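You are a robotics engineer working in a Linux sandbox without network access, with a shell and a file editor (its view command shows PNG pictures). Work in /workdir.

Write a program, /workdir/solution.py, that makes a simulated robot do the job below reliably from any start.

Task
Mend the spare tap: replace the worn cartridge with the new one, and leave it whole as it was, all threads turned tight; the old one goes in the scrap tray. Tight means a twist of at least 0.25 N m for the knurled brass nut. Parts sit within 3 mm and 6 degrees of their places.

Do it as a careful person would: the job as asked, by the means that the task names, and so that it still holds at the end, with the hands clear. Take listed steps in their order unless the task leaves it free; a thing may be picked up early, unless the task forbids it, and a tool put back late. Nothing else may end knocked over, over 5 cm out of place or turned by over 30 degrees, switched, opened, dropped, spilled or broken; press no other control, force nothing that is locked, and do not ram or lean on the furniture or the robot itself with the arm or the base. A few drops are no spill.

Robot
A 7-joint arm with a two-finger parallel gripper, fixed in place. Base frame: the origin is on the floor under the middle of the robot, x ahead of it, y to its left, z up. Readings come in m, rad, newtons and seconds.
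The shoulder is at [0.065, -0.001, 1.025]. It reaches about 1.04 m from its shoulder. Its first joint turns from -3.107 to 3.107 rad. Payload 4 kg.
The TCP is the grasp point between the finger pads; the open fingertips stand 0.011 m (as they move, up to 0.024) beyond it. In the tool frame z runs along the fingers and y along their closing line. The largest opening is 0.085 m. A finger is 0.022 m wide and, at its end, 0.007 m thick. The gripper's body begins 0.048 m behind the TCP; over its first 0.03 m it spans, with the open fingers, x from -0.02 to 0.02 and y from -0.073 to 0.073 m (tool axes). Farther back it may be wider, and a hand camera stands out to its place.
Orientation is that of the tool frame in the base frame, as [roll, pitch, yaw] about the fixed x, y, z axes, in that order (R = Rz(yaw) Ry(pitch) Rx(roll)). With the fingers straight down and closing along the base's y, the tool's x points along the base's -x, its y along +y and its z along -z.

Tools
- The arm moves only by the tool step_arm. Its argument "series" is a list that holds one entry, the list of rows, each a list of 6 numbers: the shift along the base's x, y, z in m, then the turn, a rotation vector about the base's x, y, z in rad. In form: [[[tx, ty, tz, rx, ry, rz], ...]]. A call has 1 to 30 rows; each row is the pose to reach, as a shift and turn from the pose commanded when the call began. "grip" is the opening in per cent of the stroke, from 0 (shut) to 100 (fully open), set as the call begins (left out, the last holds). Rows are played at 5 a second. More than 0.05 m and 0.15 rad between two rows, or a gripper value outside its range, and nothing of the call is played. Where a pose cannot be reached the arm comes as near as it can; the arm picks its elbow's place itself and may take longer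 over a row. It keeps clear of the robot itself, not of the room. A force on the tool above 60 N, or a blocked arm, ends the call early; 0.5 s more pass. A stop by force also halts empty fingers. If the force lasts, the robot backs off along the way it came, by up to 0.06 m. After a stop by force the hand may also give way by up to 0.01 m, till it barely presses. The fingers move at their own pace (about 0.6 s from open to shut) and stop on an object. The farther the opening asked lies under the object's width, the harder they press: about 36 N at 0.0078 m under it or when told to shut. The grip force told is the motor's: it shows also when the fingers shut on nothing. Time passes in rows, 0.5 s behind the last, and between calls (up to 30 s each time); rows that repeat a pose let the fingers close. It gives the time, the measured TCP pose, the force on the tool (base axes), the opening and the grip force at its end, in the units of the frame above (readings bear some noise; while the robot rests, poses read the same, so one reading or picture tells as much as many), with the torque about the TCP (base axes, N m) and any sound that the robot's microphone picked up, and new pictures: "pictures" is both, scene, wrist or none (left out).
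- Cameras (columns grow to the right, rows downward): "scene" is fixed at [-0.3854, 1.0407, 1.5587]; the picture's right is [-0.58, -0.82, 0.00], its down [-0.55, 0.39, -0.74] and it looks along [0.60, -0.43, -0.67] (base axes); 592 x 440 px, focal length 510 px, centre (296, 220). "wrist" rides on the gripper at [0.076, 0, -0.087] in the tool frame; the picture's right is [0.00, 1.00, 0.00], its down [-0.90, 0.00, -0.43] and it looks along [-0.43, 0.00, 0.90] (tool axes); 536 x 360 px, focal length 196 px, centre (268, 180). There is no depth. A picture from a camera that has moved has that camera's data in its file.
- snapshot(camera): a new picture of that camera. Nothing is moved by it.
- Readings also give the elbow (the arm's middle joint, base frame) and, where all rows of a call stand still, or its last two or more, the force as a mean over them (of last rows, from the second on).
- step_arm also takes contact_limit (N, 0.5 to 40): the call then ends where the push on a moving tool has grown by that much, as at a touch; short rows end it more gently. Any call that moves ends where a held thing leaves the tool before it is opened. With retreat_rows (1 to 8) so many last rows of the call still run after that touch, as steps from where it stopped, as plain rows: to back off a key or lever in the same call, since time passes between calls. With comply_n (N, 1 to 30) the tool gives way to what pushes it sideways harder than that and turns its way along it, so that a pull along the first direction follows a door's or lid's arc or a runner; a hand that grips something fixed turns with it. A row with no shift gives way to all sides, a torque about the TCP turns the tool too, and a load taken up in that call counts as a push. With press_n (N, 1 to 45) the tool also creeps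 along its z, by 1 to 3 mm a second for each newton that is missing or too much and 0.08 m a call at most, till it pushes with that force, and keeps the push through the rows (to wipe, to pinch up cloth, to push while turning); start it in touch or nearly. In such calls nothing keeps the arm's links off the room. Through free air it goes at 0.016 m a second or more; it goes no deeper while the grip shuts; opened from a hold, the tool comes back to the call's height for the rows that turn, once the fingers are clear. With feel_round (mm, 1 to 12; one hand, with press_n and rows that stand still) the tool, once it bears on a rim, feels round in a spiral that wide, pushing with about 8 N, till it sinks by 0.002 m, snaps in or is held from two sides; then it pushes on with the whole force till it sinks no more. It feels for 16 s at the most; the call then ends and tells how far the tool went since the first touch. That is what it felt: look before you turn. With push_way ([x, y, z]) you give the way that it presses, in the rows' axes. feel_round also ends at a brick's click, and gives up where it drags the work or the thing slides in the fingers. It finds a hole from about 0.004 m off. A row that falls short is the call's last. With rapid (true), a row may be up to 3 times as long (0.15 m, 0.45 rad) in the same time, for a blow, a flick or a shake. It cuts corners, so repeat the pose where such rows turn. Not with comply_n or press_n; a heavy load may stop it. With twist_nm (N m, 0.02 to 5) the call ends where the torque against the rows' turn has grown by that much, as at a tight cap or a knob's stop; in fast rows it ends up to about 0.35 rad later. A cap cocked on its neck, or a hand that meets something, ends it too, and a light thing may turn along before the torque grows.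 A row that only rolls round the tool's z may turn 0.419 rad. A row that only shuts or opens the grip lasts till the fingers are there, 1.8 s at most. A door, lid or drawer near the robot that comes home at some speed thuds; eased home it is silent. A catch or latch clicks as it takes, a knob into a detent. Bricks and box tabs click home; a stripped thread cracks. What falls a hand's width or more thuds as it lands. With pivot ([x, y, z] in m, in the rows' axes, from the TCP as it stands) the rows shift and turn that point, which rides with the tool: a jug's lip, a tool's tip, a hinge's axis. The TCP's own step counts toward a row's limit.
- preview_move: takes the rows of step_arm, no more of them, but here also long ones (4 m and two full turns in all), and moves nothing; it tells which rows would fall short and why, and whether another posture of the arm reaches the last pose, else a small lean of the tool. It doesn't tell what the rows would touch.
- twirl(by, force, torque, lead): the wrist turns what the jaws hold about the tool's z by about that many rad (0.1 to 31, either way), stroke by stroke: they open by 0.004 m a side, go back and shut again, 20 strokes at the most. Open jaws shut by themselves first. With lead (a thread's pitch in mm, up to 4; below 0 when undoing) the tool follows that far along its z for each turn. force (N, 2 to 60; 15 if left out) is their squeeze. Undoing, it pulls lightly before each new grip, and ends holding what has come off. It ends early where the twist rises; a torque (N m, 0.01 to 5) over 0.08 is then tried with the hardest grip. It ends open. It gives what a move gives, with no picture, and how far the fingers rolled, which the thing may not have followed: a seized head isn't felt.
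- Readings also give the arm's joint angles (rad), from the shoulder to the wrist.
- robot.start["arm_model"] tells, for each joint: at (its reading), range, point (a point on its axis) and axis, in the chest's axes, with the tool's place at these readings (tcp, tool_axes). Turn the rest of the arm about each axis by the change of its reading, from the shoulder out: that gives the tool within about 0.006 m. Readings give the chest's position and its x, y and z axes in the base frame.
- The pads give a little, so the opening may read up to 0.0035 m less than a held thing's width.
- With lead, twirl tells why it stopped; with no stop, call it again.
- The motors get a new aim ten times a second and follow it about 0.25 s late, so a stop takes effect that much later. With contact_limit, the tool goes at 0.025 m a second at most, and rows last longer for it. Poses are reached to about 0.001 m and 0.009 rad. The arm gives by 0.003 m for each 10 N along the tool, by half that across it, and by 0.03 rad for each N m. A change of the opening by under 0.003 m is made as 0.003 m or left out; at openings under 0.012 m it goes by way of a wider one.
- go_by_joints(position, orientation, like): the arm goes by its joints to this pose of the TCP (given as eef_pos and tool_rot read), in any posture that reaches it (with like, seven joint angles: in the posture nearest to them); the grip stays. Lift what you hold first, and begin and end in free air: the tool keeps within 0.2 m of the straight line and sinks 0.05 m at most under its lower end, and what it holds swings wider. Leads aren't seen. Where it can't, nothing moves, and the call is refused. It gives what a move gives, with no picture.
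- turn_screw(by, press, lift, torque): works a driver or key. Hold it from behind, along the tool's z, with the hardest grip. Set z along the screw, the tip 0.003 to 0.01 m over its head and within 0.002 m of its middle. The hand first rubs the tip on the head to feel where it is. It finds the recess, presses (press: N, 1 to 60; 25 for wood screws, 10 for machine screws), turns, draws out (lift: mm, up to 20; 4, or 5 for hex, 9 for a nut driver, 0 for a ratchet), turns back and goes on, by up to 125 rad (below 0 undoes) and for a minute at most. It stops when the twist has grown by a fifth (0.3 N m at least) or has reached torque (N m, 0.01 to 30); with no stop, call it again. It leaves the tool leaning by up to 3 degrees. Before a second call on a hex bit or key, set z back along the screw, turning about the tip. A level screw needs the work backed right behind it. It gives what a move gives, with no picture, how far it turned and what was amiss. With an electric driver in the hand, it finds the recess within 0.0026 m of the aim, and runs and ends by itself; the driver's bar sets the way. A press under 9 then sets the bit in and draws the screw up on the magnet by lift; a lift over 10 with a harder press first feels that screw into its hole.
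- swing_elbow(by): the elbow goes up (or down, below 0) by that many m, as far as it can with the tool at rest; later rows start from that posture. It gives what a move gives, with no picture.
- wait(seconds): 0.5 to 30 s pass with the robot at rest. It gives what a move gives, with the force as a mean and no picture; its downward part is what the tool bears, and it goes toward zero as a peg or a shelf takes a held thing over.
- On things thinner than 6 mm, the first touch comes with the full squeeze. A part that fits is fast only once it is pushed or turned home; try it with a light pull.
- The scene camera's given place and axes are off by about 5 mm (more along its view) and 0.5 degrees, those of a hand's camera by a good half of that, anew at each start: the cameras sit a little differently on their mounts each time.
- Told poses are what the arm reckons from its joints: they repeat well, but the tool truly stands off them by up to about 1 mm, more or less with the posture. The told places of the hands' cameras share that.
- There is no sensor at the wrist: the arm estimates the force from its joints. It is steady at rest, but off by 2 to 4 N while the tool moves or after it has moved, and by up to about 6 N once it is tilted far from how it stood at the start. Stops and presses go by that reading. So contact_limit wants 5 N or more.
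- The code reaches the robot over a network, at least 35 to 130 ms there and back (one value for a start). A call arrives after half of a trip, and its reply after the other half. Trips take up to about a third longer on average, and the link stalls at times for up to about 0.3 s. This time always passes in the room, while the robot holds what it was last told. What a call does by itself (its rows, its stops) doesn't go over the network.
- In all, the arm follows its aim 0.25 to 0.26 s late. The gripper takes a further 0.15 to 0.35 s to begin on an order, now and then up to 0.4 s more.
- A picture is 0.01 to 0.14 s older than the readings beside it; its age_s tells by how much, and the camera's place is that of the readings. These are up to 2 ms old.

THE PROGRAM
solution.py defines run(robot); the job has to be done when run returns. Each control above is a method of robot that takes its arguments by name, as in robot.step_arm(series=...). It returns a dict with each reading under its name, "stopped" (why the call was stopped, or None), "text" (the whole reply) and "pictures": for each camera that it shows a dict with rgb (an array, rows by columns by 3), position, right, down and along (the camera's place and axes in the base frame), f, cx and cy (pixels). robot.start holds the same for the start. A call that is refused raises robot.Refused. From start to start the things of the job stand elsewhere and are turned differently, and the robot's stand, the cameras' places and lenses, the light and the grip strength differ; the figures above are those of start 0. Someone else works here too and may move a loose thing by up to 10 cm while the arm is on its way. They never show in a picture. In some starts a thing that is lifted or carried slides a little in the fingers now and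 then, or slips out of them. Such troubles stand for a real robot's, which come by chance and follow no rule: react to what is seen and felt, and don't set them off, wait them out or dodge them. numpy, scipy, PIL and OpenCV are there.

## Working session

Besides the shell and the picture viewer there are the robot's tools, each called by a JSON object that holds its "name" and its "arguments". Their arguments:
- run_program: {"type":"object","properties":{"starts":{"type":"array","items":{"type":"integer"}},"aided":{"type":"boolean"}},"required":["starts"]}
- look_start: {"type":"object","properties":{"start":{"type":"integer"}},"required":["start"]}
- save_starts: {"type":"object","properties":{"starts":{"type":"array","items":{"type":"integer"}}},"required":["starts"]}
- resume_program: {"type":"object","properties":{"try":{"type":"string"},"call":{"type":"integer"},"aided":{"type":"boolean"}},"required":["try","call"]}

Start 0 reads:
t: 0.0
eef_pos: [-0.0597, 0.3717, 1.1272]
tool_rot: [3.14, 0.0, 3.14]
force: [0.0, 0.0, 0.0]
moment: [0.0, 0.0, 0.0]
finger_gap: 0.0851
finger_force: 0.0
joint angles: [1.384, 0.236, -0.654, 1.379, 0.143, 1.573, 1.115]
elbow: [0.0841, 0.0919, 1.4351]
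chest position: [-0.0001, 0.0, 1.0248]
chest axes: [[1.0, 0.0, 0.0], [0.0, 1.0, 0.0], [0.0, 0.0, 1.0]]
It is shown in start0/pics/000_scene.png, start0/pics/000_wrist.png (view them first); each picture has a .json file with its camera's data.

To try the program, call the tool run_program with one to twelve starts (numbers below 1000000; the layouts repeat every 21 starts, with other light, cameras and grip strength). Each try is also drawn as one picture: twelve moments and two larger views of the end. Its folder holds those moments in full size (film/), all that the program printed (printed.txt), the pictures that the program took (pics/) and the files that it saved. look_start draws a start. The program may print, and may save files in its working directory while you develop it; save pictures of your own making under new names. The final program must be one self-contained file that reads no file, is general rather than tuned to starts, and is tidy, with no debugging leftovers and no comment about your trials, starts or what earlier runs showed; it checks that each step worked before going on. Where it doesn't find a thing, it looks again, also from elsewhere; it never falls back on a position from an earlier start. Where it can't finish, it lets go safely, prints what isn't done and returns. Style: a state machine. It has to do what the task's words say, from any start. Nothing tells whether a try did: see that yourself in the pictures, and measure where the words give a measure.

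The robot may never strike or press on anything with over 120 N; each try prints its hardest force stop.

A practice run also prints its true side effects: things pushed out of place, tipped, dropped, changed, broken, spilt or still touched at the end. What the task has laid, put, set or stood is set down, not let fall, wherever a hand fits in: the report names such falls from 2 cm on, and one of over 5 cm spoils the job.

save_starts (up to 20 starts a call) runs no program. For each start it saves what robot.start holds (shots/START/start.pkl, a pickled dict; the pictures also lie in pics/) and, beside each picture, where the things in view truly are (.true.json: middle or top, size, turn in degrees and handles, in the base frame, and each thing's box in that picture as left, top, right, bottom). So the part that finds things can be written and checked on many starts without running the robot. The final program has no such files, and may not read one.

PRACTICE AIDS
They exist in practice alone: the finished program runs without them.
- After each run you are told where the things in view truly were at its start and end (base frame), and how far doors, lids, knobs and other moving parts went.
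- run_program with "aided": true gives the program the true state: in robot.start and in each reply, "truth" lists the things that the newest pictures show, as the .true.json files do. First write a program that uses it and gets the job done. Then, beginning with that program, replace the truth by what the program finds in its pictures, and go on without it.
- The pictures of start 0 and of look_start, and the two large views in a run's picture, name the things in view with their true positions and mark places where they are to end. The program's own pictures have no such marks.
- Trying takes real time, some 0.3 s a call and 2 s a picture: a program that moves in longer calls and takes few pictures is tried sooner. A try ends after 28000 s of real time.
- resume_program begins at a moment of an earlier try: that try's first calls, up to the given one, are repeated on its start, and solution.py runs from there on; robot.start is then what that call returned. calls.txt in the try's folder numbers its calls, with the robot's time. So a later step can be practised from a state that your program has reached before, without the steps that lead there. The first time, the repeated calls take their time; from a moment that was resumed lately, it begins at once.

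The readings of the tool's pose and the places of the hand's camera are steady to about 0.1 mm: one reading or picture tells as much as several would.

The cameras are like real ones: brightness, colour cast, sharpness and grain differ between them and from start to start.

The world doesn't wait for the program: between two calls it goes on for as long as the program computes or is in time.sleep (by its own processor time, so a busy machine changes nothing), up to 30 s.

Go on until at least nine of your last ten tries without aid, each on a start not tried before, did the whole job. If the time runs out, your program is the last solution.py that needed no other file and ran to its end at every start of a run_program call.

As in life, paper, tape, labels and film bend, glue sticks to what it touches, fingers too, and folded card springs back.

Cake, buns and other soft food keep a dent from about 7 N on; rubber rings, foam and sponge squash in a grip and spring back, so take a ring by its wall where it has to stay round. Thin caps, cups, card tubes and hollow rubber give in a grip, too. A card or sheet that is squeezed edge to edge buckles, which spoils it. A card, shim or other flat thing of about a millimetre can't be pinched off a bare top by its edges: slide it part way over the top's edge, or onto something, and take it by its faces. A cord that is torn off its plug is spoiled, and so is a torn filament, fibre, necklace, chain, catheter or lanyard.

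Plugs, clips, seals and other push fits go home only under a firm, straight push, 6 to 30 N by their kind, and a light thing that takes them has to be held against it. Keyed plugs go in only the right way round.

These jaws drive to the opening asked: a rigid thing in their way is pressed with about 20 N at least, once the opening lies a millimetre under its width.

```bash
cd /workdir; ls -laR . | head -50; cat start0/pics/*.json; nproc; free -g; python3 -c "import cv2, scipy, numpy, sys; print(cv2.__version__, scipy.__version__, numpy.__version__, sys.version)"
```

```text
.:
total 16
drwxr-xr-x  4 agent agent 4096 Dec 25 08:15 .
drwxr-xr-x 22 root  root  4096 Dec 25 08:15 ..
drwxr-xr-x  2 agent agent 4096 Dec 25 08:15 pics
drwxr-xr-x  3 agent agent 4096 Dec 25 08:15 start0

./pics:
total 8
drwxr-xr-x 2 agent agent 4096 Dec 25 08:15 .
drwxr-xr-x 4 agent agent 4096 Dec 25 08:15 ..

./start0:
total 12
drwxr-xr-x 3 agent agent 4096 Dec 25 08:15 .
drwxr-xr-x 4 agent agent 4096 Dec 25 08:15 ..
drwxr-xr-x 2 agent agent 4096 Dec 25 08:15 pics

./start0/pics:
total 736
drwxr-xr-x 2 agent agent   4096 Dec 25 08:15 .
drwxr-xr-x 3 agent agent   4096 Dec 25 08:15 ..
-rw-r--r-- 1 agent agent    200 Jan  1  1970 000_scene.json
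-rw-r--r-- 1 agent agent 433279 Jan  1  1970 000_scene.png
-rw-r--r-- 1 agent agent    196 Jan  1  1970 000_wrist.json
-rw-r--r-- 1 agent agent 301283 Jan  1  1970 000_wrist.png
{"position": [-0.3854, 1.0407, 1.5587], "right": [-0.5762, -0.8173, 0.0], "down": [-0.5514, 0.3888, -0.7381], "along": [0.6033, -0.4253, -0.6747], "f": 510.3, "cx": 296.0, "cy": 220.0, "age_s": 0.095}{"position": [-0.1362, 0.372, 1.2134], "right": [0.0028, 1.0, 0.0002], "down": [0.9026, -0.0026, 0.4306], "along": [0.4306, -0.0009, -0.9026], "f": 196.4, "cx": 268.0, "cy": 180.0, "age_s": 0.025}2
               total        used        free      shared  buff/cache   available
Mem:               3           0           3           0           0           3
Swap:              0           0           0
4.12.0 1.16.1 2.3.5 3.13.15 (main, Aug  5 2026, 12:25:43) [GCC 15.3.0]
```

View /workdir/start0/pics/000_scene.png

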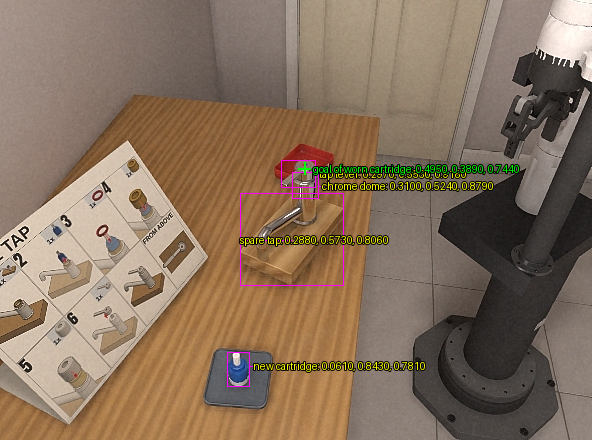

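View /workdir/start0/pics/000_wrist.png

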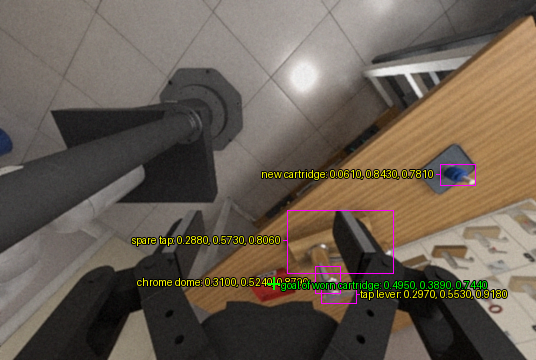

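{"name": "save_starts", "arguments": {"starts": [0,1,2,3,4,5,6,7,8,9,10,11,12,13,14,15,16,17,18,19]}}

```text
shots/0: start.pkl, pics/000_scene.true.json, pics/000_wrist.true.json
shots/1: start.pkl, pics/000_scene.true.json, pics/000_wrist.true.json
shots/2: start.pkl, pics/000_scene.true.json, pics/000_wrist.true.json
shots/3: start.pkl, pics/000_scene.true.json, pics/000_wrist.true.json
shots/4: start.pkl, pics/000_scene.true.json, pics/000_wrist.true.json
shots/5: start.pkl, pics/000_scene.true.json, pics/000_wrist.true.json
shots/6: start.pkl, pics/000_scene.true.json, pics/000_wrist.true.json
shots/7: start.pkl, pics/000_scene.true.json, pics/000_wrist.true.json
shots/8: start.pkl, pics/000_scene.true.json, pics/000_wrist.true.json
shots/9: start.pkl, pics/000_scene.true.json, pics/000_wrist.true.json
shots/10: start.pkl, pics/000_scene.true.json, pics/000_wrist.true.json
shots/11: start.pkl, pics/000_scene.true.json, pics/000_wrist.true.json
shots/12: start.pkl, pics/000_scene.true.json, pics/000_wrist.true.json
shots/13: start.pkl, pics/000_scene.true.json, pics/000_wrist.true.json
shots/14: start.pkl, pics/000_scene.true.json, pics/000_wrist.true.json
shots/15: start.pkl, pics/000_scene.true.json, pics/000_wrist.true.json
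shots/16: start.pkl, pics/000_scene.true.json, pics/000_wrist.true.json
shots/17: start.pkl, pics/000_scene.true.json, pics/000_wrist.true.json
shots/18: start.pkl, pics/000_scene.true.json, pics/000_wrist.true.json
shots/19: start.pkl, pics/000_scene.true.json, pics/000_wrist.true.json
```

```bash
cd /workdir; ls shots/0 shots/0/pics; cat shots/0/pics/000_scene.true.json; echo; cat shots/0/pics/000_wrist.true.json; echo; python3 -c "
import pickle
d=pickle.load(open('shots/0/start.pkl','rb'))
for k,v in d.items():
    if k!='pictures': print(k, v)
    else:
        for c,p in v.items(): print(c,{a:(b if a!='rgb' else b.shape) for a,b in p.items()})
"
```

```text
shots/0:
pics
start.pkl

shots/0/pics:
000_scene.json
000_scene.png
000_scene.true.json
000_wrist.json
000_wrist.png
000_wrist.true.json
{"time_s": 0.0, "things": [{"name": "spare tap", "centre": [0.288, 0.573, 0.806], "size": [0.256, 0.13, 0.132], "yaw": -65.0, "tilt": 0, "foot_top_z": [0.74, 0.872], "box": [240, 193, 343, 285]}, {"name": "new cartridge", "centre": [0.061, 0.843, 0.781], "size": [0.035, 0.035, 0.072], "yaw": -40.0, "tilt": 0, "foot_top_z": [0.745, 0.817], "box": [227, 352, 249, 386]}, {"name": "chrome dome", "centre": [0.31, 0.524, 0.879], "size": [0.056, 0.056, 0.043], "yaw": -65.0, "tilt": 0, "foot_top_z": [0.858, 0.901], "box": [292, 172, 318, 198]}, {"name": "tap lever", "centre": [0.297, 0.553, 0.918], "size": [0.108, 0.044, 0.033], "yaw": -65.0, "tilt": 0, "foot_top_z": [0.901, 0.934], "box": [281, 160, 315, 187]}, {"name": "scrap", "top": [0.495, 0.389, 0.744], "size": [0.134, 0.104], "yaw": -66.0}]}
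{"time_s": 0.0, "things": [{"name": "spare tap", "centre": [0.288, 0.573, 0.806], "size": [0.256, 0.13, 0.132], "yaw": -65.0, "tilt": 0, "foot_top_z": [0.74, 0.872], "box": [287, 210, 393, 273]}, {"name": "new cartridge", "centre": [0.061, 0.843, 0.781], "size": [0.035, 0.035, 0.072], "yaw": -40.0, "tilt": 0, "foot_top_z": [0.745, 0.817], "box": [440, 164, 475, 185]}, {"name": "chrome dome", "centre": [0.31, 0.524, 0.879], "size": [0.056, 0.056, 0.043], "yaw": -65.0, "tilt": 0, "foot_top_z": [0.858, 0.901], "box": [315, 266, 340, 293]}, {"name": "tap lever", "centre": [0.297, 0.553, 0.918], "size": [0.108, 0.044, 0.033], "yaw": -65.0, "tilt": 0, "foot_top_z": [0.901, 0.934], "box": [321, 283, 356, 303]}, {"name": "scrap", "top": [0.495, 0.389, 0.744], "size": [0.134, 0.104], "yaw": -66.0}]}
stopped None
text t: 0.0
eef_pos: [-0.0597, 0.3717, 1.1272]
tool_rot: [3.14, 0.0, 3.14]
force: [0.0, 0.0, 0.0]
moment: [0.0, 0.0, 0.0]
finger_gap: 0.0851
finger_force: 0.0
joint angles: [1.384, 0.236, -0.654, 1.379, 0.143, 1.573, 1.115]
elbow: [0.0841, 0.0919, 1.4351]
chest position: [-0.0001, 0.0, 1.0248]
chest axes: [[1.0, 0.0, 0.0], [0.0, 1.0, 0.0], [0.0, 0.0, 1.0]]
t 0.0
eef_pos [-0.0597, 0.3717, 1.1272]
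tool_rot [3.14, 0.0, 3.14]
force [0.0, 0.0, 0.0]
moment [0.0, 0.0, 0.0]
finger_gap 0.0851
finger_force 0.0
joint angles [1.384, 0.236, -0.654, 1.379, 0.143, 1.573, 1.115]
elbow [0.0841, 0.0919, 1.4351]
chest position [-0.0001, 0.0, 1.0248]
chest axes [[1.0, 0.0, 0.0], [0.0, 1.0, 0.0], [0.0, 0.0, 1.0]]
scene {'position': array([-0.3854,  1.0407,  1.5587]), 'right': array([-0.5762, -0.8173,  0.    ]), 'down': array([-0.5514,  0.3888, -0.7381]), 'along': array([ 0.6033, -0.4253, -0.6747]), 'f': 510.3, 'cx': 296.0, 'cy': 220.0, 'age_s': 0.095, 'rgb': (440, 592, 3)}
wrist {'position': array([-0.1362,  0.372 ,  1.2134]), 'right': array([2.8e-03, 1.0e+00, 2.0e-04]), 'down': array([ 0.9026, -0.0026,  0.4306]), 'along': array([ 4.306e-01, -9.000e-04, -9.026e-01]), 'f': 196.4, 'cx': 268.0, 'cy': 180.0, 'age_s': 0.025, 'rgb': (360, 536, 3)}
arm_model {'at': [1.38457, 0.23579, -0.65502, 1.37916, 0.14364, 1.57324, 1.11457], 'range': [[-3.05433, 3.05433], [-2.19911, 2.19911], [-3.05433, 3.05433], [0.03491, 2.53073], [-3.05433, 3.05433], [-2.04204, 2.04204], [-3.05433, 3.05433]], 'point': [[0.06, 0.0, -0.1284], [0.0653, -0.001, 0.0], [0.0806, 0.0461, 0.2046], [0.0841, 0.0916, 0.41], [-0.0131, 0.2761, 0.4116], [-0.0598, 0.3712, 0.412], [-0.0599, 0.3713, 0.2445]], 'axis': [[0.0, 0.0, 1.0], [-0.9827, 0.1852, 0.0], [-0.0433, -0.2295, -0.9723], [-0.889, -0.4352, 0.1423], [0.4392, -0.8984, -0.0033], [-0.8984, -0.4392, -0.0009], [-0.0004, -0.0011, 1.0]], 'slides': [False, False, False, False, False, False, False], 'tcp': [-0.0598, 0.3714, 0.1025], 'tool_axes': [[-1.0, 0.0015, -0.0004], [0.0015, 1.0, 0.0011], [0.0004, 0.0011, -1.0]]}
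```

{"name": "save_starts", "arguments": {"starts": [20,21,22,23,24,25,26,27,28,29,30,31,32,33,34,35,36,37,38,39]}}

```text
shots/20: start.pkl, pics/000_scene.true.json, pics/000_wrist.true.json
shots/21: start.pkl, pics/000_scene.true.json, pics/000_wrist.true.json
shots/22: start.pkl, pics/000_scene.true.json, pics/000_wrist.true.json
shots/23: start.pkl, pics/000_scene.true.json, pics/000_wrist.true.json
shots/24: start.pkl, pics/000_scene.true.json, pics/000_wrist.true.json
shots/25: start.pkl, pics/000_scene.true.json, pics/000_wrist.true.json
shots/26: start.pkl, pics/000_scene.true.json, pics/000_wrist.true.json
shots/27: start.pkl, pics/000_scene.true.json, pics/000_wrist.true.json
shots/28: start.pkl, pics/000_scene.true.json, pics/000_wrist.true.json
shots/29: start.pkl, pics/000_scene.true.json, pics/000_wrist.true.json
shots/30: start.pkl, pics/000_scene.true.json, pics/000_wrist.true.json
shots/31: start.pkl, pics/000_scene.true.json, pics/000_wrist.true.json
shots/32: start.pkl, pics/000_scene.true.json, pics/000_wrist.true.json
shots/33: start.pkl, pics/000_scene.true.json, pics/000_wrist.true.json
shots/34: start.pkl, pics/000_scene.true.json, pics/000_wrist.true.json
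shots/35: start.pkl, pics/000_scene.true.json, pics/000_wrist.true.json
shots/36: start.pkl, pics/000_scene.true.json, pics/000_wrist.true.json
shots/37: start.pkl, pics/000_scene.true.json, pics/000_wrist.true.json
shots/38: start.pkl, pics/000_scene.true.json, pics/000_wrist.true.json
shots/39: start.pkl, pics/000_scene.true.json, pics/000_wrist.true.json
```

```bash
cd /workdir; mkdir -p tmp; cat > tmp/ov.py <<'E'
import pickle, json, numpy as np, cv2
ims=[]
for s in range(40):
    d=pickle.load(open(f'shots/{s}/start.pkl','rb'))
    t=json.load(open(f'shots/{s}/pics/000_scene.true.json'))['things']
    p=d['pictures']['scene']
    print(s,d['eef_pos'],d['tool_rot'],d['chest position'],'cam',p['position'],p['f'],p['rgb'].shape, d['pictures']['wrist']['f'])
    print('    ',' | '.join(f"{x['name']} {x.get('centre',x.get('top'))} {x['yaw']}" for x in t))
    im=p['rgb'][:,:,::-1].copy(); cv2.putText(im,str(s),(5,25),0,0.9,(0,255,255),2)
    ims.append(im)
for k in range(4):
    g=ims[k*6:k*6+6]
    cv2.imwrite(f'tmp/ov{k}.png',np.vstack([np.hstack(g[:3]),np.hstack(g[3:])]))
E
python3 tmp/ov.py; python3 -c "
import json
for s in range(21):
    print(s,[(x['name'],x['size'],x.get('foot_top_z')) for x in json.load(open(f'shots/{s}/pics/000_scene.true.json'))['things']])"
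```

```text
0 [-0.0597, 0.3717, 1.1272] [3.14, 0.0, 3.14] [-0.0001, 0.0, 1.0248] cam [-0.3854  1.0407  1.5587] 510.3 (440, 592, 3) 196.4
     spare tap [0.288, 0.573, 0.806] -65.0 | new cartridge [0.061, 0.843, 0.781] -40.0 | chrome dome [0.31, 0.524, 0.879] -65.0 | tap lever [0.297, 0.553, 0.918] -65.0 | scrap [0.495, 0.389, 0.744] -66.0
1 [0.1207, 0.3564, 1.1504] [3.14, 0.0, -3.14] [0.0, -0.0, 1.0248] cam [ 0.5527 -0.2552  1.4285] 514.7 (440, 592, 3) 196.4
     spare tap [0.286, 0.541, 0.806] -15.0 | new cartridge [0.058, 0.686, 0.781] 54.0 | chrome dome [0.338, 0.528, 0.879] -15.0 | tap lever [0.307, 0.536, 0.918] -15.0 | scrap [0.499, 0.261, 0.744] -46.0
2 [0.4509, 0.0894, 1.1077] [3.141, 0.0, -3.141] [-0.0001, -0.0, 1.0249] cam [-0.4342  0.8206  1.4663] 559.4 (440, 592, 3) 196.4
     spare tap [0.199, 0.471, 0.806] 13.0 | new cartridge [0.063, 0.63, 0.781] -13.0 | chrome dome [0.251, 0.483, 0.879] 13.0 | tap lever [0.219, 0.476, 0.918] 13.0 | scrap [0.479, 0.162, 0.744] -70.0 | scrap tray [0.479, 0.162, 0.755] -70.0
3 [0.4252, 0.1745, 1.126] [3.141, 0.0, -3.141] [-0.0001, -0.0001, 1.0248] cam [-0.4697  0.8028  1.5408] 508.0 (440, 592, 3) 196.4
     spare tap [0.345, 0.534, 0.806] -58.0 | new cartridge [0.12, 0.813, 0.781] 163.0 | chrome dome [0.373, 0.488, 0.879] -58.0 | tap lever [0.356, 0.516, 0.918] -58.0 | scrap [0.563, 0.352, 0.744] -34.0 | scrap tray [0.563, 0.352, 0.755] -34.0
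4 [0.5121, 0.1644, 1.0903] [3.141, -0.002, 3.14] [0.0, -0.0001, 1.0249] cam [-0.4398  0.9919  1.4323] 512.0 (440, 592, 3) 196.4
     spare tap [0.302, 0.501, 0.806] -23.0 | new cartridge [-0.031, 0.716, 0.781] 135.0 | chrome dome [0.351, 0.48, 0.879] -23.0 | tap lever [0.321, 0.493, 0.918] -23.0 | scrap [0.403, 0.212, 0.744] -51.0 | scrap tray [0.403, 0.212, 0.755] -51.0
5 [0.4656, 0.2671, 1.0253] [3.14, 0.0, -3.14] [0.0, 0.0001, 1.0249] cam [-0.5033  0.5339  1.6696] 482.9 (440, 592, 3) 196.4
     spare tap [0.251, 0.44, 0.806] -46.0 | new cartridge [-0.004, 0.725, 0.781] -22.0 | chrome dome [0.288, 0.401, 0.879] -46.0 | tap lever [0.266, 0.425, 0.918] -46.0 | scrap [0.443, 0.244, 0.744] -62.0 | scrap tray [0.443, 0.244, 0.755] -62.0
6 [0.0372, 0.374, 1.1204] [-3.142, -0.002, 3.14] [-0.0001, 0.0, 1.0247] cam [-0.4822  1.0091  1.8695] 604.4 (440, 592, 3) 196.4
     spare tap [0.37, 0.621, 0.806] -49.0 | new cartridge [0.044, 0.736, 0.781] -43.0 | chrome dome [0.404, 0.58, 0.879] -49.0 | tap lever [0.383, 0.605, 0.918] -49.0 | scrap [0.458, 0.314, 0.744] -79.0
7 [0.069, 0.3696, 1.0884] [-3.141, 0.0, 3.141] [-0.0002, -0.0001, 1.0249] cam [ 0.3094 -0.1657  1.654 ] 604.4 (440, 592, 3) 196.4
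     spare tap [0.368, 0.546, 0.806] -54.0 | new cartridge [0.167, 0.726, 0.781] 139.0 | chrome dome [0.399, 0.503, 0.879] -54.0 | tap lever [0.381, 0.529, 0.918] -54.0 | scrap [0.642, 0.344, 0.744] -51.0
8 [0.1483, 0.3457, 1.0933] [-3.141, 0.0, -3.141] [-0.0001, -0.0, 1.0249] cam [-0.6022  0.363   1.4235] 481.0 (440, 592, 3) 196.4
     spare tap [0.372, 0.363, 0.806] -81.0 | new cartridge [0.131, 0.619, 0.781] 130.0 | chrome dome [0.38, 0.311, 0.879] -81.0 | tap lever [0.376, 0.343, 0.918] -81.0 | scrap [0.49, 0.136, 0.744] -44.0
9 [0.48, -0.0289, 1.071] [-3.141, 0.0, -3.14] [-0.0001, -0.0001, 1.0246] cam [-0.4545  0.4711  1.9583] 604.4 (440, 592, 3) 196.4
     spare tap [0.307, 0.377, 0.806] -28.0 | new cartridge [0.009, 0.652, 0.781] 53.0 | chrome dome [0.354, 0.352, 0.879] -28.0 | tap lever [0.326, 0.367, 0.918] -28.0 | scrap [0.465, 0.2, 0.744] -48.0 | scrap tray [0.465, 0.2, 0.755] -48.0
10 [0.2406, 0.2891, 1.1224] [-3.141, 0.0, 3.141] [-0.0, -0.0001, 1.0247] cam [-0.3476  0.7329  1.4466] 526.5 (440, 592, 3) 196.4
     spare tap [0.492, 0.464, 0.806] -57.0 | new cartridge [0.196, 0.788, 0.781] -151.0 | chrome dome [0.521, 0.419, 0.879] -57.0 | tap lever [0.504, 0.446, 0.918] -57.0 | scrap [0.697, 0.289, 0.744] -50.0
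11 [-0.013, 0.3758, 1.1513] [-3.14, 0.002, -3.14] [-0.0001, -0.0001, 1.0248] cam [-0.4547  0.9286  1.4816] 525.5 (440, 592, 3) 196.4
     spare tap [0.206, 0.577, 0.806] 5.0 | new cartridge [0.041, 0.757, 0.781] 171.0 | chrome dome [0.259, 0.582, 0.879] 5.0 | tap lever [0.227, 0.579, 0.918] 5.0 | scrap [0.496, 0.253, 0.744] -63.0
12 [0.0645, 0.3705, 1.1001] [3.142, 0.0, -3.139] [-0.0003, 0.0001, 1.0248] cam [ 0.5726 -0.2449  1.4174] 543.5 (440, 592, 3) 196.4
     spare tap [0.437, 0.547, 0.806] -35.0 | new cartridge [0.134, 0.804, 0.781] 52.0 | chrome dome [0.481, 0.517, 0.879] -35.0 | tap lever [0.455, 0.535, 0.918] -35.0 | scrap [0.543, 0.295, 0.744] -45.0
13 [0.216, 0.4062, 1.0631] [-3.142, 0.0, -3.142] [-0.0001, -0.0002, 1.0248] cam [-0.7935  0.6197  1.5451] 604.4 (440, 592, 3) 196.4
     spare tap [0.281, 0.492, 0.806] -59.0 | new cartridge [0.04, 0.766, 0.781] -41.0 | chrome dome [0.309, 0.446, 0.879] -59.0 | tap lever [0.292, 0.474, 0.918] -59.0 | scrap [0.528, 0.297, 0.744] -37.0
14 [0.4212, -0.0085, 1.0985] [3.141, 0.002, -3.14] [0.0, 0.0, 1.0249] cam [-0.2159  0.8035  1.7775] 498.0 (440, 592, 3) 196.4
     spare tap [0.466, 0.505, 0.806] -80.0 | new cartridge [0.179, 0.727, 0.781] -61.0 | chrome dome [0.476, 0.452, 0.879] -80.0 | tap lever [0.47, 0.484, 0.918] -80.0 | scrap [0.593, 0.241, 0.744] -45.0
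15 [0.389, 0.2449, 1.1268] [3.141, 0.0, 3.141] [0.0, 0.0001, 1.0249] cam [-0.3027  0.9006  1.5894] 482.3 (440, 592, 3) 196.4
     spare tap [0.324, 0.534, 0.806] -4.0 | new cartridge [0.04, 0.804, 0.781] 33.0 | chrome dome [0.377, 0.531, 0.879] -4.0 | tap lever [0.345, 0.533, 0.918] -4.0 | scrap [0.493, 0.351, 0.744] -64.0 | scrap tray [0.493, 0.351, 0.755] -64.0
16 [-0.1268, 0.3546, 1.1011] [3.14, -0.002, 3.14] [0.0, 0.0, 1.0247] cam [-0.4242  0.5774  1.7336] 604.0 (440, 592, 3) 196.4
     spare tap [0.175, 0.517, 0.806] -74.0 | new cartridge [0.017, 0.815, 0.781] -74.0 | chrome dome [0.19, 0.465, 0.879] -74.0 | tap lever [0.181, 0.496, 0.918] -74.0 | scrap [0.385, 0.359, 0.744] -36.0
17 [0.3627, 0.0995, 1.1405] [3.142, 0.0, -3.141] [-0.0, 0.0001, 1.0248] cam [-0.132   0.9708  1.6713] 464.3 (440, 592, 3) 196.4
     spare tap [0.353, 0.57, 0.806] -83.0 | new cartridge [0.167, 0.865, 0.781] -120.0 | chrome dome [0.36, 0.517, 0.879] -83.0 | tap lever [0.356, 0.549, 0.918] -83.0 | scrap [0.645, 0.311, 0.744] -38.0
18 [-0.0679, 0.3702, 1.0731] [-3.141, 0.0, -3.142] [0.0001, -0.0, 1.0247] cam [ 0.3392 -0.2463  1.4841] 577.8 (440, 592, 3) 196.4
     spare tap [0.231, 0.613, 0.806] -8.0 | new cartridge [0.073, 0.815, 0.781] -130.0 | chrome dome [0.284, 0.606, 0.879] -8.0 | tap lever [0.252, 0.611, 0.918] -8.0 | scrap [0.448, 0.338, 0.744] -42.0
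19 [0.5185, 0.1632, 1.0853] [-3.141, 0.0, -3.141] [-0.0, 0.0, 1.0249] cam [-0.1125  0.8224  1.74  ] 525.4 (440, 592, 3) 196.4
     spare tap [0.381, 0.567, 0.806] -5.0 | new cartridge [0.193, 0.731, 0.781] -88.0 | chrome dome [0.434, 0.562, 0.879] -5.0 | tap lever [0.402, 0.565, 0.918] -5.0 | scrap [0.583, 0.284, 0.744] -35.0 | scrap tray [0.583, 0.284, 0.755] -35.0
20 [0.2247, 0.359, 1.0685] [-3.141, 0.0, -3.141] [0.0, -0.0001, 1.0248] cam [-0.4351  0.7475  1.5245] 496.1 (440, 592, 3) 196.4
     spare tap [0.315, 0.466, 0.806] -64.0 | new cartridge [-0.038, 0.659, 0.781] 102.0 | chrome dome [0.338, 0.418, 0.879] -64.0 | tap lever [0.325, 0.447, 0.918] -64.0 | scrap [0.453, 0.18, 0.744] -30.0 | scrap tray [0.453, 0.18, 0.755] -30.0
21 [0.2737, 0.3239, 1.1265] [3.14, 0.002, 3.14] [-0.0001, -0.0, 1.0248] cam [-0.6511  1.1282  1.7056] 604.4 (440, 592, 3) 196.4
     spare tap [0.288, 0.573, 0.806] -65.0 | new cartridge [0.061, 0.843, 0.781] -40.0 | chrome dome [0.31, 0.524, 0.879] -65.0 | tap lever [0.297, 0.553, 0.918] -65.0 | scrap [0.495, 0.389, 0.744] -66.0 | scrap tray [0.495, 0.389, 0.755] -66.0
22 [0.0476, 0.3737, 1.1499] [-3.141, -0.002, -3.14] [-0.0001, -0.0001, 1.0249] cam [ 0.3705 -0.1333  1.6355] 482.3 (440, 592, 3) 196.4
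     spare tap [0.286, 0.541, 0.806] -15.0 | new cartridge [0.058, 0.686, 0.781] 54.0 | chrome dome [0.338, 0.528, 0.879] -15.0 | tap lever [0.307, 0.536, 0.918] -15.0 | scrap [0.499, 0.261, 0.744] -46.0
23 [0.1027, 0.4482, 1.0506] [3.141, 0.0, 3.141] [0.0001, -0.0, 1.0249] cam [ 0.5599 -0.2871  1.5442] 491.2 (440, 592, 3) 196.4
     spare tap [0.199, 0.471, 0.806] 13.0 | new cartridge [0.063, 0.63, 0.781] -13.0 | chrome dome [0.251, 0.483, 0.879] 13.0 | tap lever [0.219, 0.476, 0.918] 13.0 | scrap [0.479, 0.162, 0.744] -70.0 | spares insert [0.042, 0.671, 0.744] -17.0
24 [0.1466, 0.3467, 1.1132] [-3.141, 0.0, -3.142] [0.0002, 0.0001, 1.0247] cam [-0.4112  0.8662  1.5974] 533.9 (440, 592, 3) 196.4
     spare tap [0.345, 0.534, 0.806] -58.0 | new cartridge [0.12, 0.813, 0.781] 163.0 | chrome dome [0.373, 0.488, 0.879] -58.0 | tap lever [0.356, 0.516, 0.918] -58.0 | scrap [0.563, 0.352, 0.744] -34.0
25 [0.3827, 0.2549, 1.1302] [3.141, 0.0, -3.14] [0.0001, 0.0002, 1.0249] cam [ 0.0876 -0.6209  2.2726] 604.4 (440, 592, 3) 196.4
     spare tap [0.302, 0.501, 0.806] -23.0 | new cartridge [-0.031, 0.716, 0.781] 135.0 | chrome dome [0.351, 0.48, 0.879] -23.0 | tap lever [0.321, 0.493, 0.918] -23.0 | scrap [0.403, 0.212, 0.744] -51.0 | scrap tray [0.403, 0.212, 0.755] -51.0
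26 [0.4792, 0.2555, 1.066] [3.14, -0.002, 3.14] [-0.0, -0.0, 1.0248] cam [-0.8203  0.7326  1.8154] 604.4 (440, 592, 3) 196.4
     spare tap [0.251, 0.44, 0.806] -46.0 | new cartridge [-0.004, 0.725, 0.781] -22.0 | chrome dome [0.288, 0.401, 0.879] -46.0 | tap lever [0.266, 0.425, 0.918] -46.0 | scrap [0.443, 0.244, 0.744] -62.0 | scrap tray [0.443, 0.244, 0.755] -62.0
27 [0.345, 0.2775, 1.1366] [-3.142, 0.0, -3.141] [0.0001, -0.0001, 1.0247] cam [-0.5119  0.8009  1.9206] 604.4 (440, 592, 3) 196.4
     spare tap [0.37, 0.621, 0.806] -49.0 | new cartridge [0.044, 0.736, 0.781] -43.0 | chrome dome [0.404, 0.58, 0.879] -49.0 | tap lever [0.383, 0.605, 0.918] -49.0 | scrap [0.458, 0.314, 0.744] -79.0 | scrap tray [0.458, 0.314, 0.755] -79.0
28 [0.4029, 0.1992, 1.0839] [-3.141, 0.0, 3.141] [0.0001, 0.0, 1.0247] cam [-0.2141  0.8242  1.6486] 563.5 (440, 592, 3) 196.4
     spare tap [0.368, 0.546, 0.806] -54.0 | new cartridge [0.167, 0.726, 0.781] 139.0 | chrome dome [0.399, 0.503, 0.879] -54.0 | tap lever [0.381, 0.529, 0.918] -54.0 | scrap [0.642, 0.344, 0.744] -51.0 | scrap tray [0.642, 0.344, 0.755] -51.0
29 [0.1092, 0.3603, 1.1118] [3.142, 0.0, 3.142] [0.0002, 0.0002, 1.0247] cam [-0.4763  0.517   1.5852] 501.8 (440, 592, 3) 196.4
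     spare tap [0.372, 0.363, 0.806] -81.0 | new cartridge [0.131, 0.619, 0.781] 130.0 | chrome dome [0.38, 0.311, 0.879] -81.0 | tap lever [0.376, 0.343, 0.918] -81.0 | scrap [0.49, 0.136, 0.744] -44.0
30 [0.1889, 0.3255, 1.0955] [-3.141, 0.0, 3.142] [-0.0002, 0.0, 1.0248] cam [-0.2867  0.358   1.657 ] 487.9 (440, 592, 3) 196.4
     spare tap [0.307, 0.377, 0.806] -28.0 | new cartridge [0.009, 0.652, 0.781] 53.0 | chrome dome [0.354, 0.352, 0.879] -28.0 | tap lever [0.326, 0.367, 0.918] -28.0 | scrap [0.465, 0.2, 0.744] -48.0
31 [0.1259, 0.3547, 1.1515] [-3.141, 0.0, -3.141] [0.0, 0.0001, 1.0247] cam [-0.1572  0.6746  1.7021] 551.6 (440, 592, 3) 196.4
     spare tap [0.492, 0.464, 0.806] -57.0 | new cartridge [0.196, 0.788, 0.781] -151.0 | chrome dome [0.521, 0.419, 0.879] -57.0 | tap lever [0.504, 0.446, 0.918] -57.0 | scrap [0.697, 0.289, 0.744] -50.0
32 [0.462, 0.2494, 1.1019] [-3.141, 0.0, 3.14] [-0.0001, -0.0001, 1.0247] cam [-0.7345  1.0447  1.636 ] 604.4 (440, 592, 3) 196.4
     spare tap [0.206, 0.577, 0.806] 5.0 | new cartridge [0.041, 0.757, 0.781] 171.0 | chrome dome [0.259, 0.582, 0.879] 5.0 | tap lever [0.227, 0.579, 0.918] 5.0 | scrap [0.496, 0.253, 0.744] -63.0 | scrap tray [0.496, 0.253, 0.755] -63.0
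33 [0.3931, 0.322, 1.1078] [-3.142, 0.002, 3.141] [0.0001, -0.0, 1.0248] cam [-0.6555  0.493   1.7393] 604.4 (440, 592, 3) 196.4
     spare tap [0.437, 0.547, 0.806] -35.0 | new cartridge [0.134, 0.804, 0.781] 52.0 | chrome dome [0.481, 0.517, 0.879] -35.0 | tap lever [0.455, 0.535, 0.918] -35.0 | scrap [0.543, 0.295, 0.744] -45.0 | scrap tray [0.543, 0.295, 0.755] -45.0
34 [0.1862, 0.4212, 1.0494] [3.14, 0.003, -3.138] [-0.0001, 0.0001, 1.0249] cam [-0.4883  0.5076  1.3853] 513.0 (440, 592, 3) 196.4
     spare tap [0.281, 0.492, 0.806] -59.0 | new cartridge [0.04, 0.766, 0.781] -41.0 | chrome dome [0.309, 0.446, 0.879] -59.0 | tap lever [0.292, 0.474, 0.918] -59.0 | scrap [0.528, 0.297, 0.744] -37.0
35 [0.4569, 0.0431, 1.0955] [3.141, -0.002, -3.14] [0.0001, -0.0001, 1.025] cam [-0.3744  0.7731  1.6375] 497.1 (440, 592, 3) 196.4
     spare tap [0.466, 0.505, 0.806] -80.0 | new cartridge [0.179, 0.727, 0.781] -61.0 | chrome dome [0.476, 0.452, 0.879] -80.0 | tap lever [0.47, 0.484, 0.918] -80.0 | scrap [0.593, 0.241, 0.744] -45.0 | scrap tray [0.593, 0.241, 0.755] -45.0
36 [0.2461, 0.3422, 1.0479] [3.141, 0.002, -3.14] [-0.0, -0.0001, 1.0248] cam [ 0.3587 -0.4388  2.2982] 604.4 (440, 592, 3) 196.4
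     spare tap [0.324, 0.534, 0.806] -4.0 | new cartridge [0.04, 0.804, 0.781] 33.0 | chrome dome [0.377, 0.531, 0.879] -4.0 | tap lever [0.345, 0.533, 0.918] -4.0 | scrap [0.493, 0.351, 0.744] -64.0 | scrap tray [0.493, 0.351, 0.755] -64.0
37 [0.454, 0.2989, 1.0683] [3.14, 0.0, -3.141] [0.0, 0.0001, 1.0248] cam [-0.5165  0.7407  1.5982] 508.2 (440, 592, 3) 196.4
     spare tap [0.175, 0.517, 0.806] -74.0 | new cartridge [0.017, 0.815, 0.781] -74.0 | chrome dome [0.19, 0.465, 0.879] -74.0 | tap lever [0.181, 0.496, 0.918] -74.0 | scrap [0.385, 0.359, 0.744] -36.0 | scrap tray [0.385, 0.359, 0.755] -36.0
38 [0.4579, 0.0428, 1.0935] [-3.14, 0.0, -3.14] [0.0001, 0.0001, 1.0249] cam [-0.1824  0.8606  1.6778] 497.9 (440, 592, 3) 196.4
     spare tap [0.353, 0.57, 0.806] -83.0 | new cartridge [0.167, 0.865, 0.781] -120.0 | chrome dome [0.36, 0.517, 0.879] -83.0 | tap lever [0.356, 0.549, 0.918] -83.0 | scrap [0.645, 0.311, 0.744] -38.0
39 [0.4135, 0.2014, 1.1191] [3.138, 0.0, 3.142] [0.0001, -0.0001, 1.0248] cam [-0.7035  0.5475  1.8228] 604.4 (440, 592, 3) 196.4
     spare tap [0.231, 0.613, 0.806] -8.0 | new cartridge [0.073, 0.815, 0.781] -130.0 | chrome dome [0.284, 0.606, 0.879] -8.0 | tap lever [0.252, 0.611, 0.918] -8.0 | scrap [0.448, 0.338, 0.744] -42.0 | scrap tray [0.448, 0.338, 0.755] -42.0
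0 [('spare tap', [0.256, 0.13, 0.132], [0.74, 0.872]), ('new cartridge', [0.035, 0.035, 0.072], [0.745, 0.817]), ('chrome dome', [0.056, 0.056, 0.043], [0.858, 0.901]), ('tap lever', [0.108, 0.044, 0.033], [0.901, 0.934]), ('scrap', [0.134, 0.104], None)]
1 [('spare tap', [0.256, 0.13, 0.132], [0.74, 0.872]), ('new cartridge', [0.035, 0.035, 0.072], [0.745, 0.817]), ('chrome dome', [0.056, 0.056, 0.043], [0.858, 0.901]), ('tap lever', [0.108, 0.044, 0.033], [0.901, 0.934]), ('scrap', [0.134, 0.104], None)]
2 [('spare tap', [0.256, 0.13, 0.132], [0.74, 0.872]), ('new cartridge', [0.035, 0.035, 0.072], [0.745, 0.817]), ('chrome dome', [0.056, 0.056, 0.043], [0.858, 0.901]), ('tap lever', [0.108, 0.044, 0.033], [0.901, 0.934]), ('scrap', [0.134, 0.104], None), ('scrap tray', [0.14, 0.11, 0.03], [0.74, 0.77])]
3 [('spare tap', [0.256, 0.13, 0.132], [0.74, 0.872]), ('new cartridge', [0.035, 0.035, 0.072], [0.745, 0.817]), ('chrome dome', [0.056, 0.056, 0.043], [0.858, 0.901]), ('tap lever', [0.108, 0.044, 0.033], [0.901, 0.934]), ('scrap', [0.134, 0.104], None), ('scrap tray', [0.14, 0.11, 0.03], [0.74, 0.77])]
4 [('spare tap', [0.256, 0.13, 0.132], [0.74, 0.872]), ('new cartridge', [0.035, 0.035, 0.072], [0.745, 0.817]), ('chrome dome', [0.056, 0.056, 0.043], [0.858, 0.901]), ('tap lever', [0.108, 0.044, 0.033], [0.901, 0.934]), ('scrap', [0.134, 0.104], None), ('scrap tray', [0.14, 0.11, 0.03], [0.74, 0.77])]
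5 [('spare tap', [0.256, 0.13, 0.132], [0.74, 0.872]), ('new cartridge', [0.035, 0.035, 0.072], [0.745, 0.817]), ('chrome dome', [0.056, 0.056, 0.043], [0.858, 0.901]), ('tap lever', [0.108, 0.044, 0.033], [0.901, 0.934]), ('scrap', [0.134, 0.104], None), ('scrap tray', [0.14, 0.11, 0.03], [0.74, 0.77])]
6 [('spare tap', [0.256, 0.13, 0.132], [0.74, 0.872]), ('new cartridge', [0.035, 0.035, 0.072], [0.745, 0.817]), ('chrome dome', [0.056, 0.056, 0.043], [0.858, 0.901]), ('tap lever', [0.108, 0.044, 0.033], [0.901, 0.934]), ('scrap', [0.134, 0.104], None)]
7 [('spare tap', [0.256, 0.13, 0.132], [0.74, 0.872]), ('new cartridge', [0.035, 0.035, 0.072], [0.745, 0.817]), ('chrome dome', [0.056, 0.056, 0.043], [0.858, 0.901]), ('tap lever', [0.108, 0.044, 0.033], [0.901, 0.934]), ('scrap', [0.134, 0.104], None)]
8 [('spare tap', [0.256, 0.13, 0.132], [0.74, 0.872]), ('new cartridge', [0.035, 0.035, 0.072], [0.745, 0.817]), ('chrome dome', [0.056, 0.056, 0.043], [0.858, 0.901]), ('tap lever', [0.108, 0.044, 0.033], [0.901, 0.934]), ('scrap', [0.134, 0.104], None)]
9 [('spare tap', [0.256, 0.13, 0.132], [0.74, 0.872]), ('new cartridge', [0.035, 0.035, 0.072], [0.745, 0.817]), ('chrome dome', [0.056, 0.056, 0.043], [0.858, 0.901]), ('tap lever', [0.108, 0.044, 0.033], [0.901, 0.934]), ('scrap', [0.134, 0.104], None), ('scrap tray', [0.14, 0.11, 0.03], [0.74, 0.77])]
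10 [('spare tap', [0.256, 0.13, 0.132], [0.74, 0.872]), ('new cartridge', [0.035, 0.035, 0.072], [0.745, 0.817]), ('chrome dome', [0.056, 0.056, 0.043], [0.858, 0.901]), ('tap lever', [0.108, 0.044, 0.033], [0.901, 0.934]), ('scrap', [0.134, 0.104], None)]
11 [('spare tap', [0.256, 0.13, 0.132], [0.74, 0.872]), ('new cartridge', [0.035, 0.035, 0.072], [0.745, 0.817]), ('chrome dome', [0.056, 0.056, 0.043], [0.858, 0.901]), ('tap lever', [0.108, 0.044, 0.033], [0.901, 0.934]), ('scrap', [0.134, 0.104], None)]
12 [('spare tap', [0.256, 0.13, 0.132], [0.74, 0.872]), ('new cartridge', [0.035, 0.035, 0.072], [0.745, 0.817]), ('chrome dome', [0.056, 0.056, 0.043], [0.858, 0.901]), ('tap lever', [0.108, 0.044, 0.033], [0.901, 0.934]), ('scrap', [0.134, 0.104], None)]
13 [('spare tap', [0.256, 0.13, 0.132], [0.74, 0.872]), ('new cartridge', [0.035, 0.035, 0.072], [0.745, 0.817]), ('chrome dome', [0.056, 0.056, 0.043], [0.858, 0.901]), ('tap lever', [0.108, 0.044, 0.033], [0.901, 0.934]), ('scrap', [0.134, 0.104], None)]
14 [('spare tap', [0.256, 0.13, 0.132], [0.74, 0.872]), ('new cartridge', [0.035, 0.035, 0.072], [0.745, 0.817]), ('chrome dome', [0.056, 0.056, 0.043], [0.858, 0.901]), ('tap lever', [0.108, 0.044, 0.033], [0.901, 0.934]), ('scrap', [0.134, 0.104], None)]
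15 [('spare tap', [0.256, 0.13, 0.132], [0.74, 0.872]), ('new cartridge', [0.035, 0.035, 0.072], [0.745, 0.817]), ('chrome dome', [0.056, 0.056, 0.043], [0.858, 0.901]), ('tap lever', [0.108, 0.044, 0.033], [0.901, 0.934]), ('scrap', [0.134, 0.104], None), ('scrap tray', [0.14, 0.11, 0.03], [0.74, 0.77])]
16 [('spare tap', [0.256, 0.13, 0.132], [0.74, 0.872]), ('new cartridge', [0.035, 0.035, 0.072], [0.745, 0.817]), ('chrome dome', [0.056, 0.056, 0.043], [0.858, 0.901]), ('tap lever', [0.108, 0.044, 0.033], [0.901, 0.934]), ('scrap', [0.134, 0.104], None)]
17 [('spare tap', [0.256, 0.13, 0.132], [0.74, 0.872]), ('new cartridge', [0.035, 0.035, 0.072], [0.745, 0.817]), ('chrome dome', [0.056, 0.056, 0.043], [0.858, 0.901]), ('tap lever', [0.108, 0.044, 0.033], [0.901, 0.934]), ('scrap', [0.134, 0.104], None)]
18 [('spare tap', [0.256, 0.13, 0.132], [0.74, 0.872]), ('new cartridge', [0.035, 0.035, 0.072], [0.745, 0.817]), ('chrome dome', [0.056, 0.056, 0.043], [0.858, 0.901]), ('tap lever', [0.108, 0.044, 0.033], [0.901, 0.934]), ('scrap', [0.134, 0.104], None)]
19 [('spare tap', [0.256, 0.13, 0.132], [0.74, 0.872]), ('new cartridge', [0.035, 0.035, 0.072], [0.745, 0.817]), ('chrome dome', [0.056, 0.056, 0.043], [0.858, 0.901]), ('tap lever', [0.108, 0.044, 0.033], [0.901, 0.934]), ('scrap', [0.134, 0.104], None), ('scrap tray', [0.14, 0.11, 0.03], [0.74, 0.77])]
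20 [('spare tap', [0.256, 0.13, 0.132], [0.74, 0.872]), ('new cartridge', [0.035, 0.035, 0.072], [0.745, 0.817]), ('chrome dome', [0.056, 0.056, 0.043], [0.858, 0.901]), ('tap lever', [0.108, 0.044, 0.033], [0.901, 0.934]), ('scrap', [0.134, 0.104], None), ('scrap tray', [0.14, 0.11, 0.03], [0.74, 0.77])]
```

View /workdir/tmp/ov0.png

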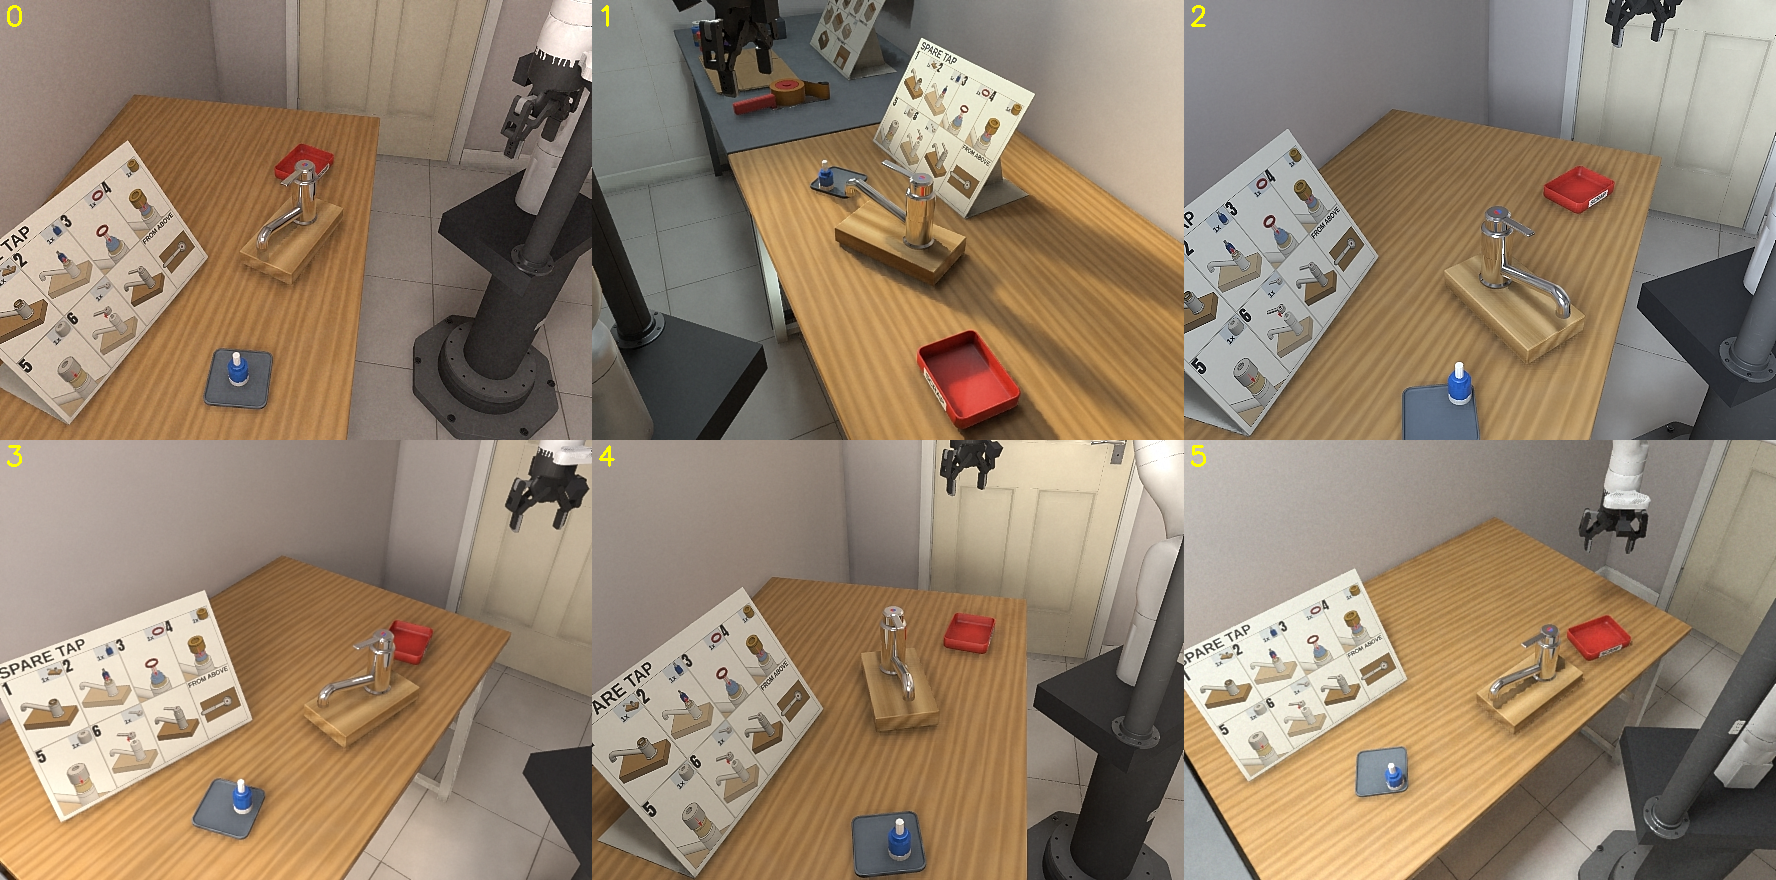

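View /workdir/tmp/ov1.png

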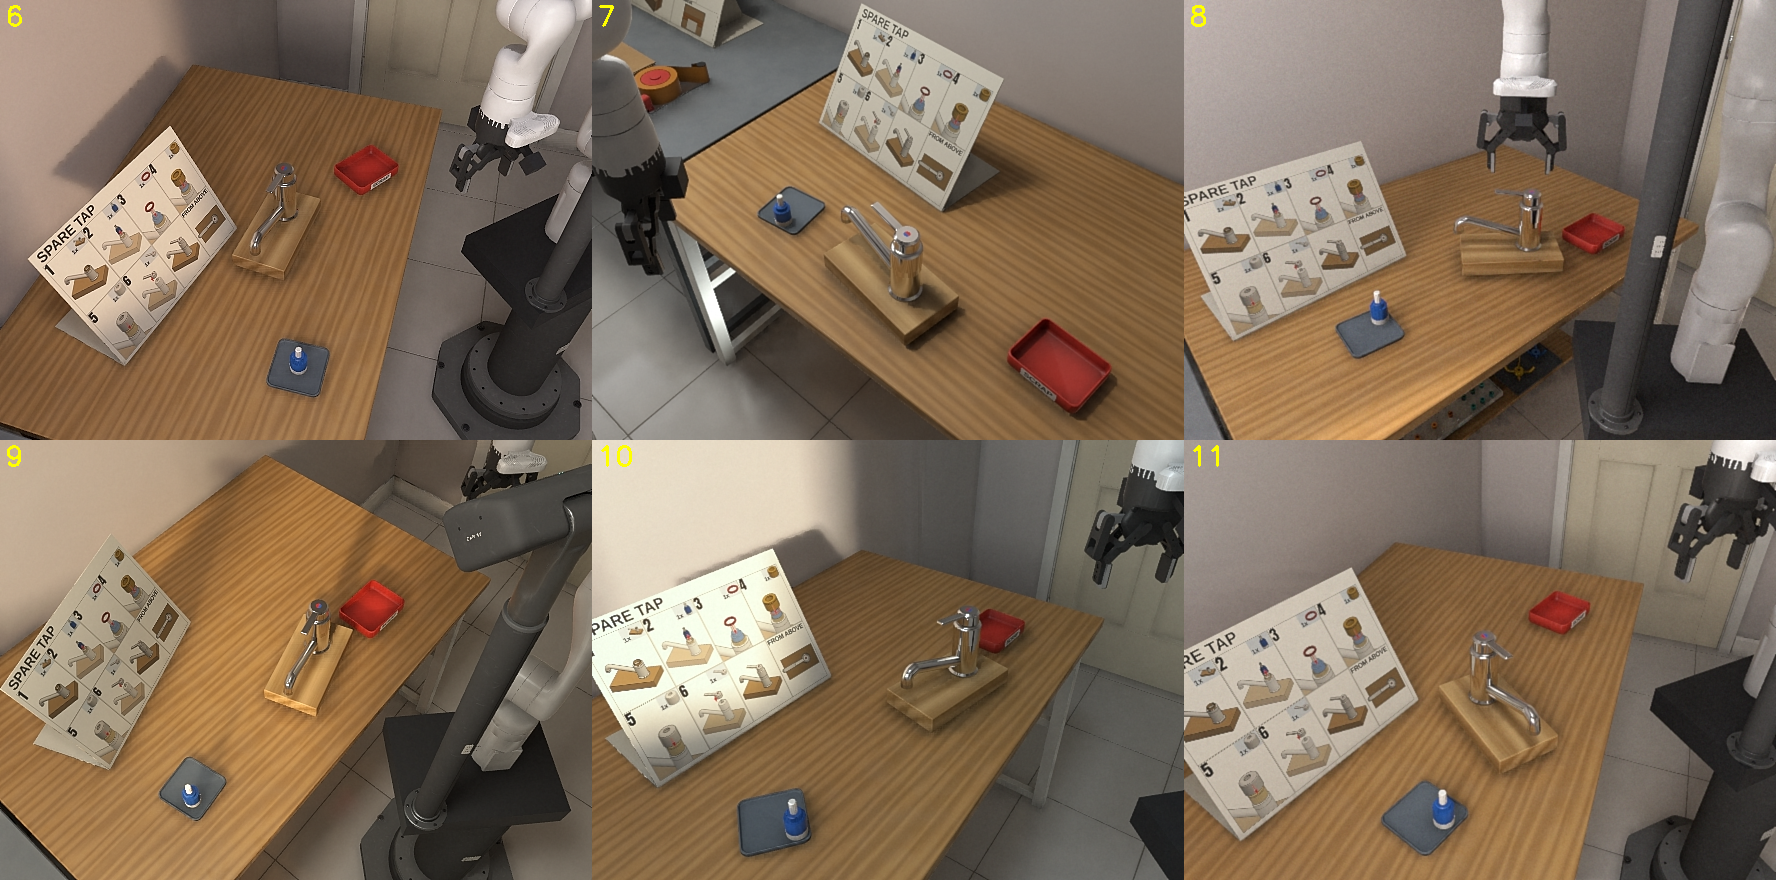

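```bash
cd /workdir; cat > tmp/geo.py <<'E'
import pickle, numpy as np
d=pickle.load(open('shots/0/start.pkl','rb'))
p=d['pictures']['scene']
def ray(u,v): return p['along']+p['right']*(u-p['cx'])/p['f']+p['down']*(v-p['cy'])/p['f']
def hit(u,v,z):
    r=ray(u,v); return p['position']+r*(z-p['position'][2])/r[2]
a=hit(68,424,.74); b=hit(208,257,.74)
print(a,b,np.linalg.norm(a-b))
e=(b-a)/np.linalg.norm(b-a)
r=ray(128,141); t=((b-p['position'])@e)/(r@e); print(p['position']+t*r)
for uv in [(135,95),(379,117),(348,439)]: print(hit(*uv,.74))
E
python3 tmp/geo.py
```

```text
[0.15516798 1.12115027 0.74      ] [0.35962471 0.75270226 0.74      ] 0.42137452700131584
[0.48994897 0.82502093 1.00018595]
[1.13987847 0.60527616 0.74      ]
[0.58148679 0.04915746 0.74      ]
[-0.1311134   0.75851946  0.74      ]
```

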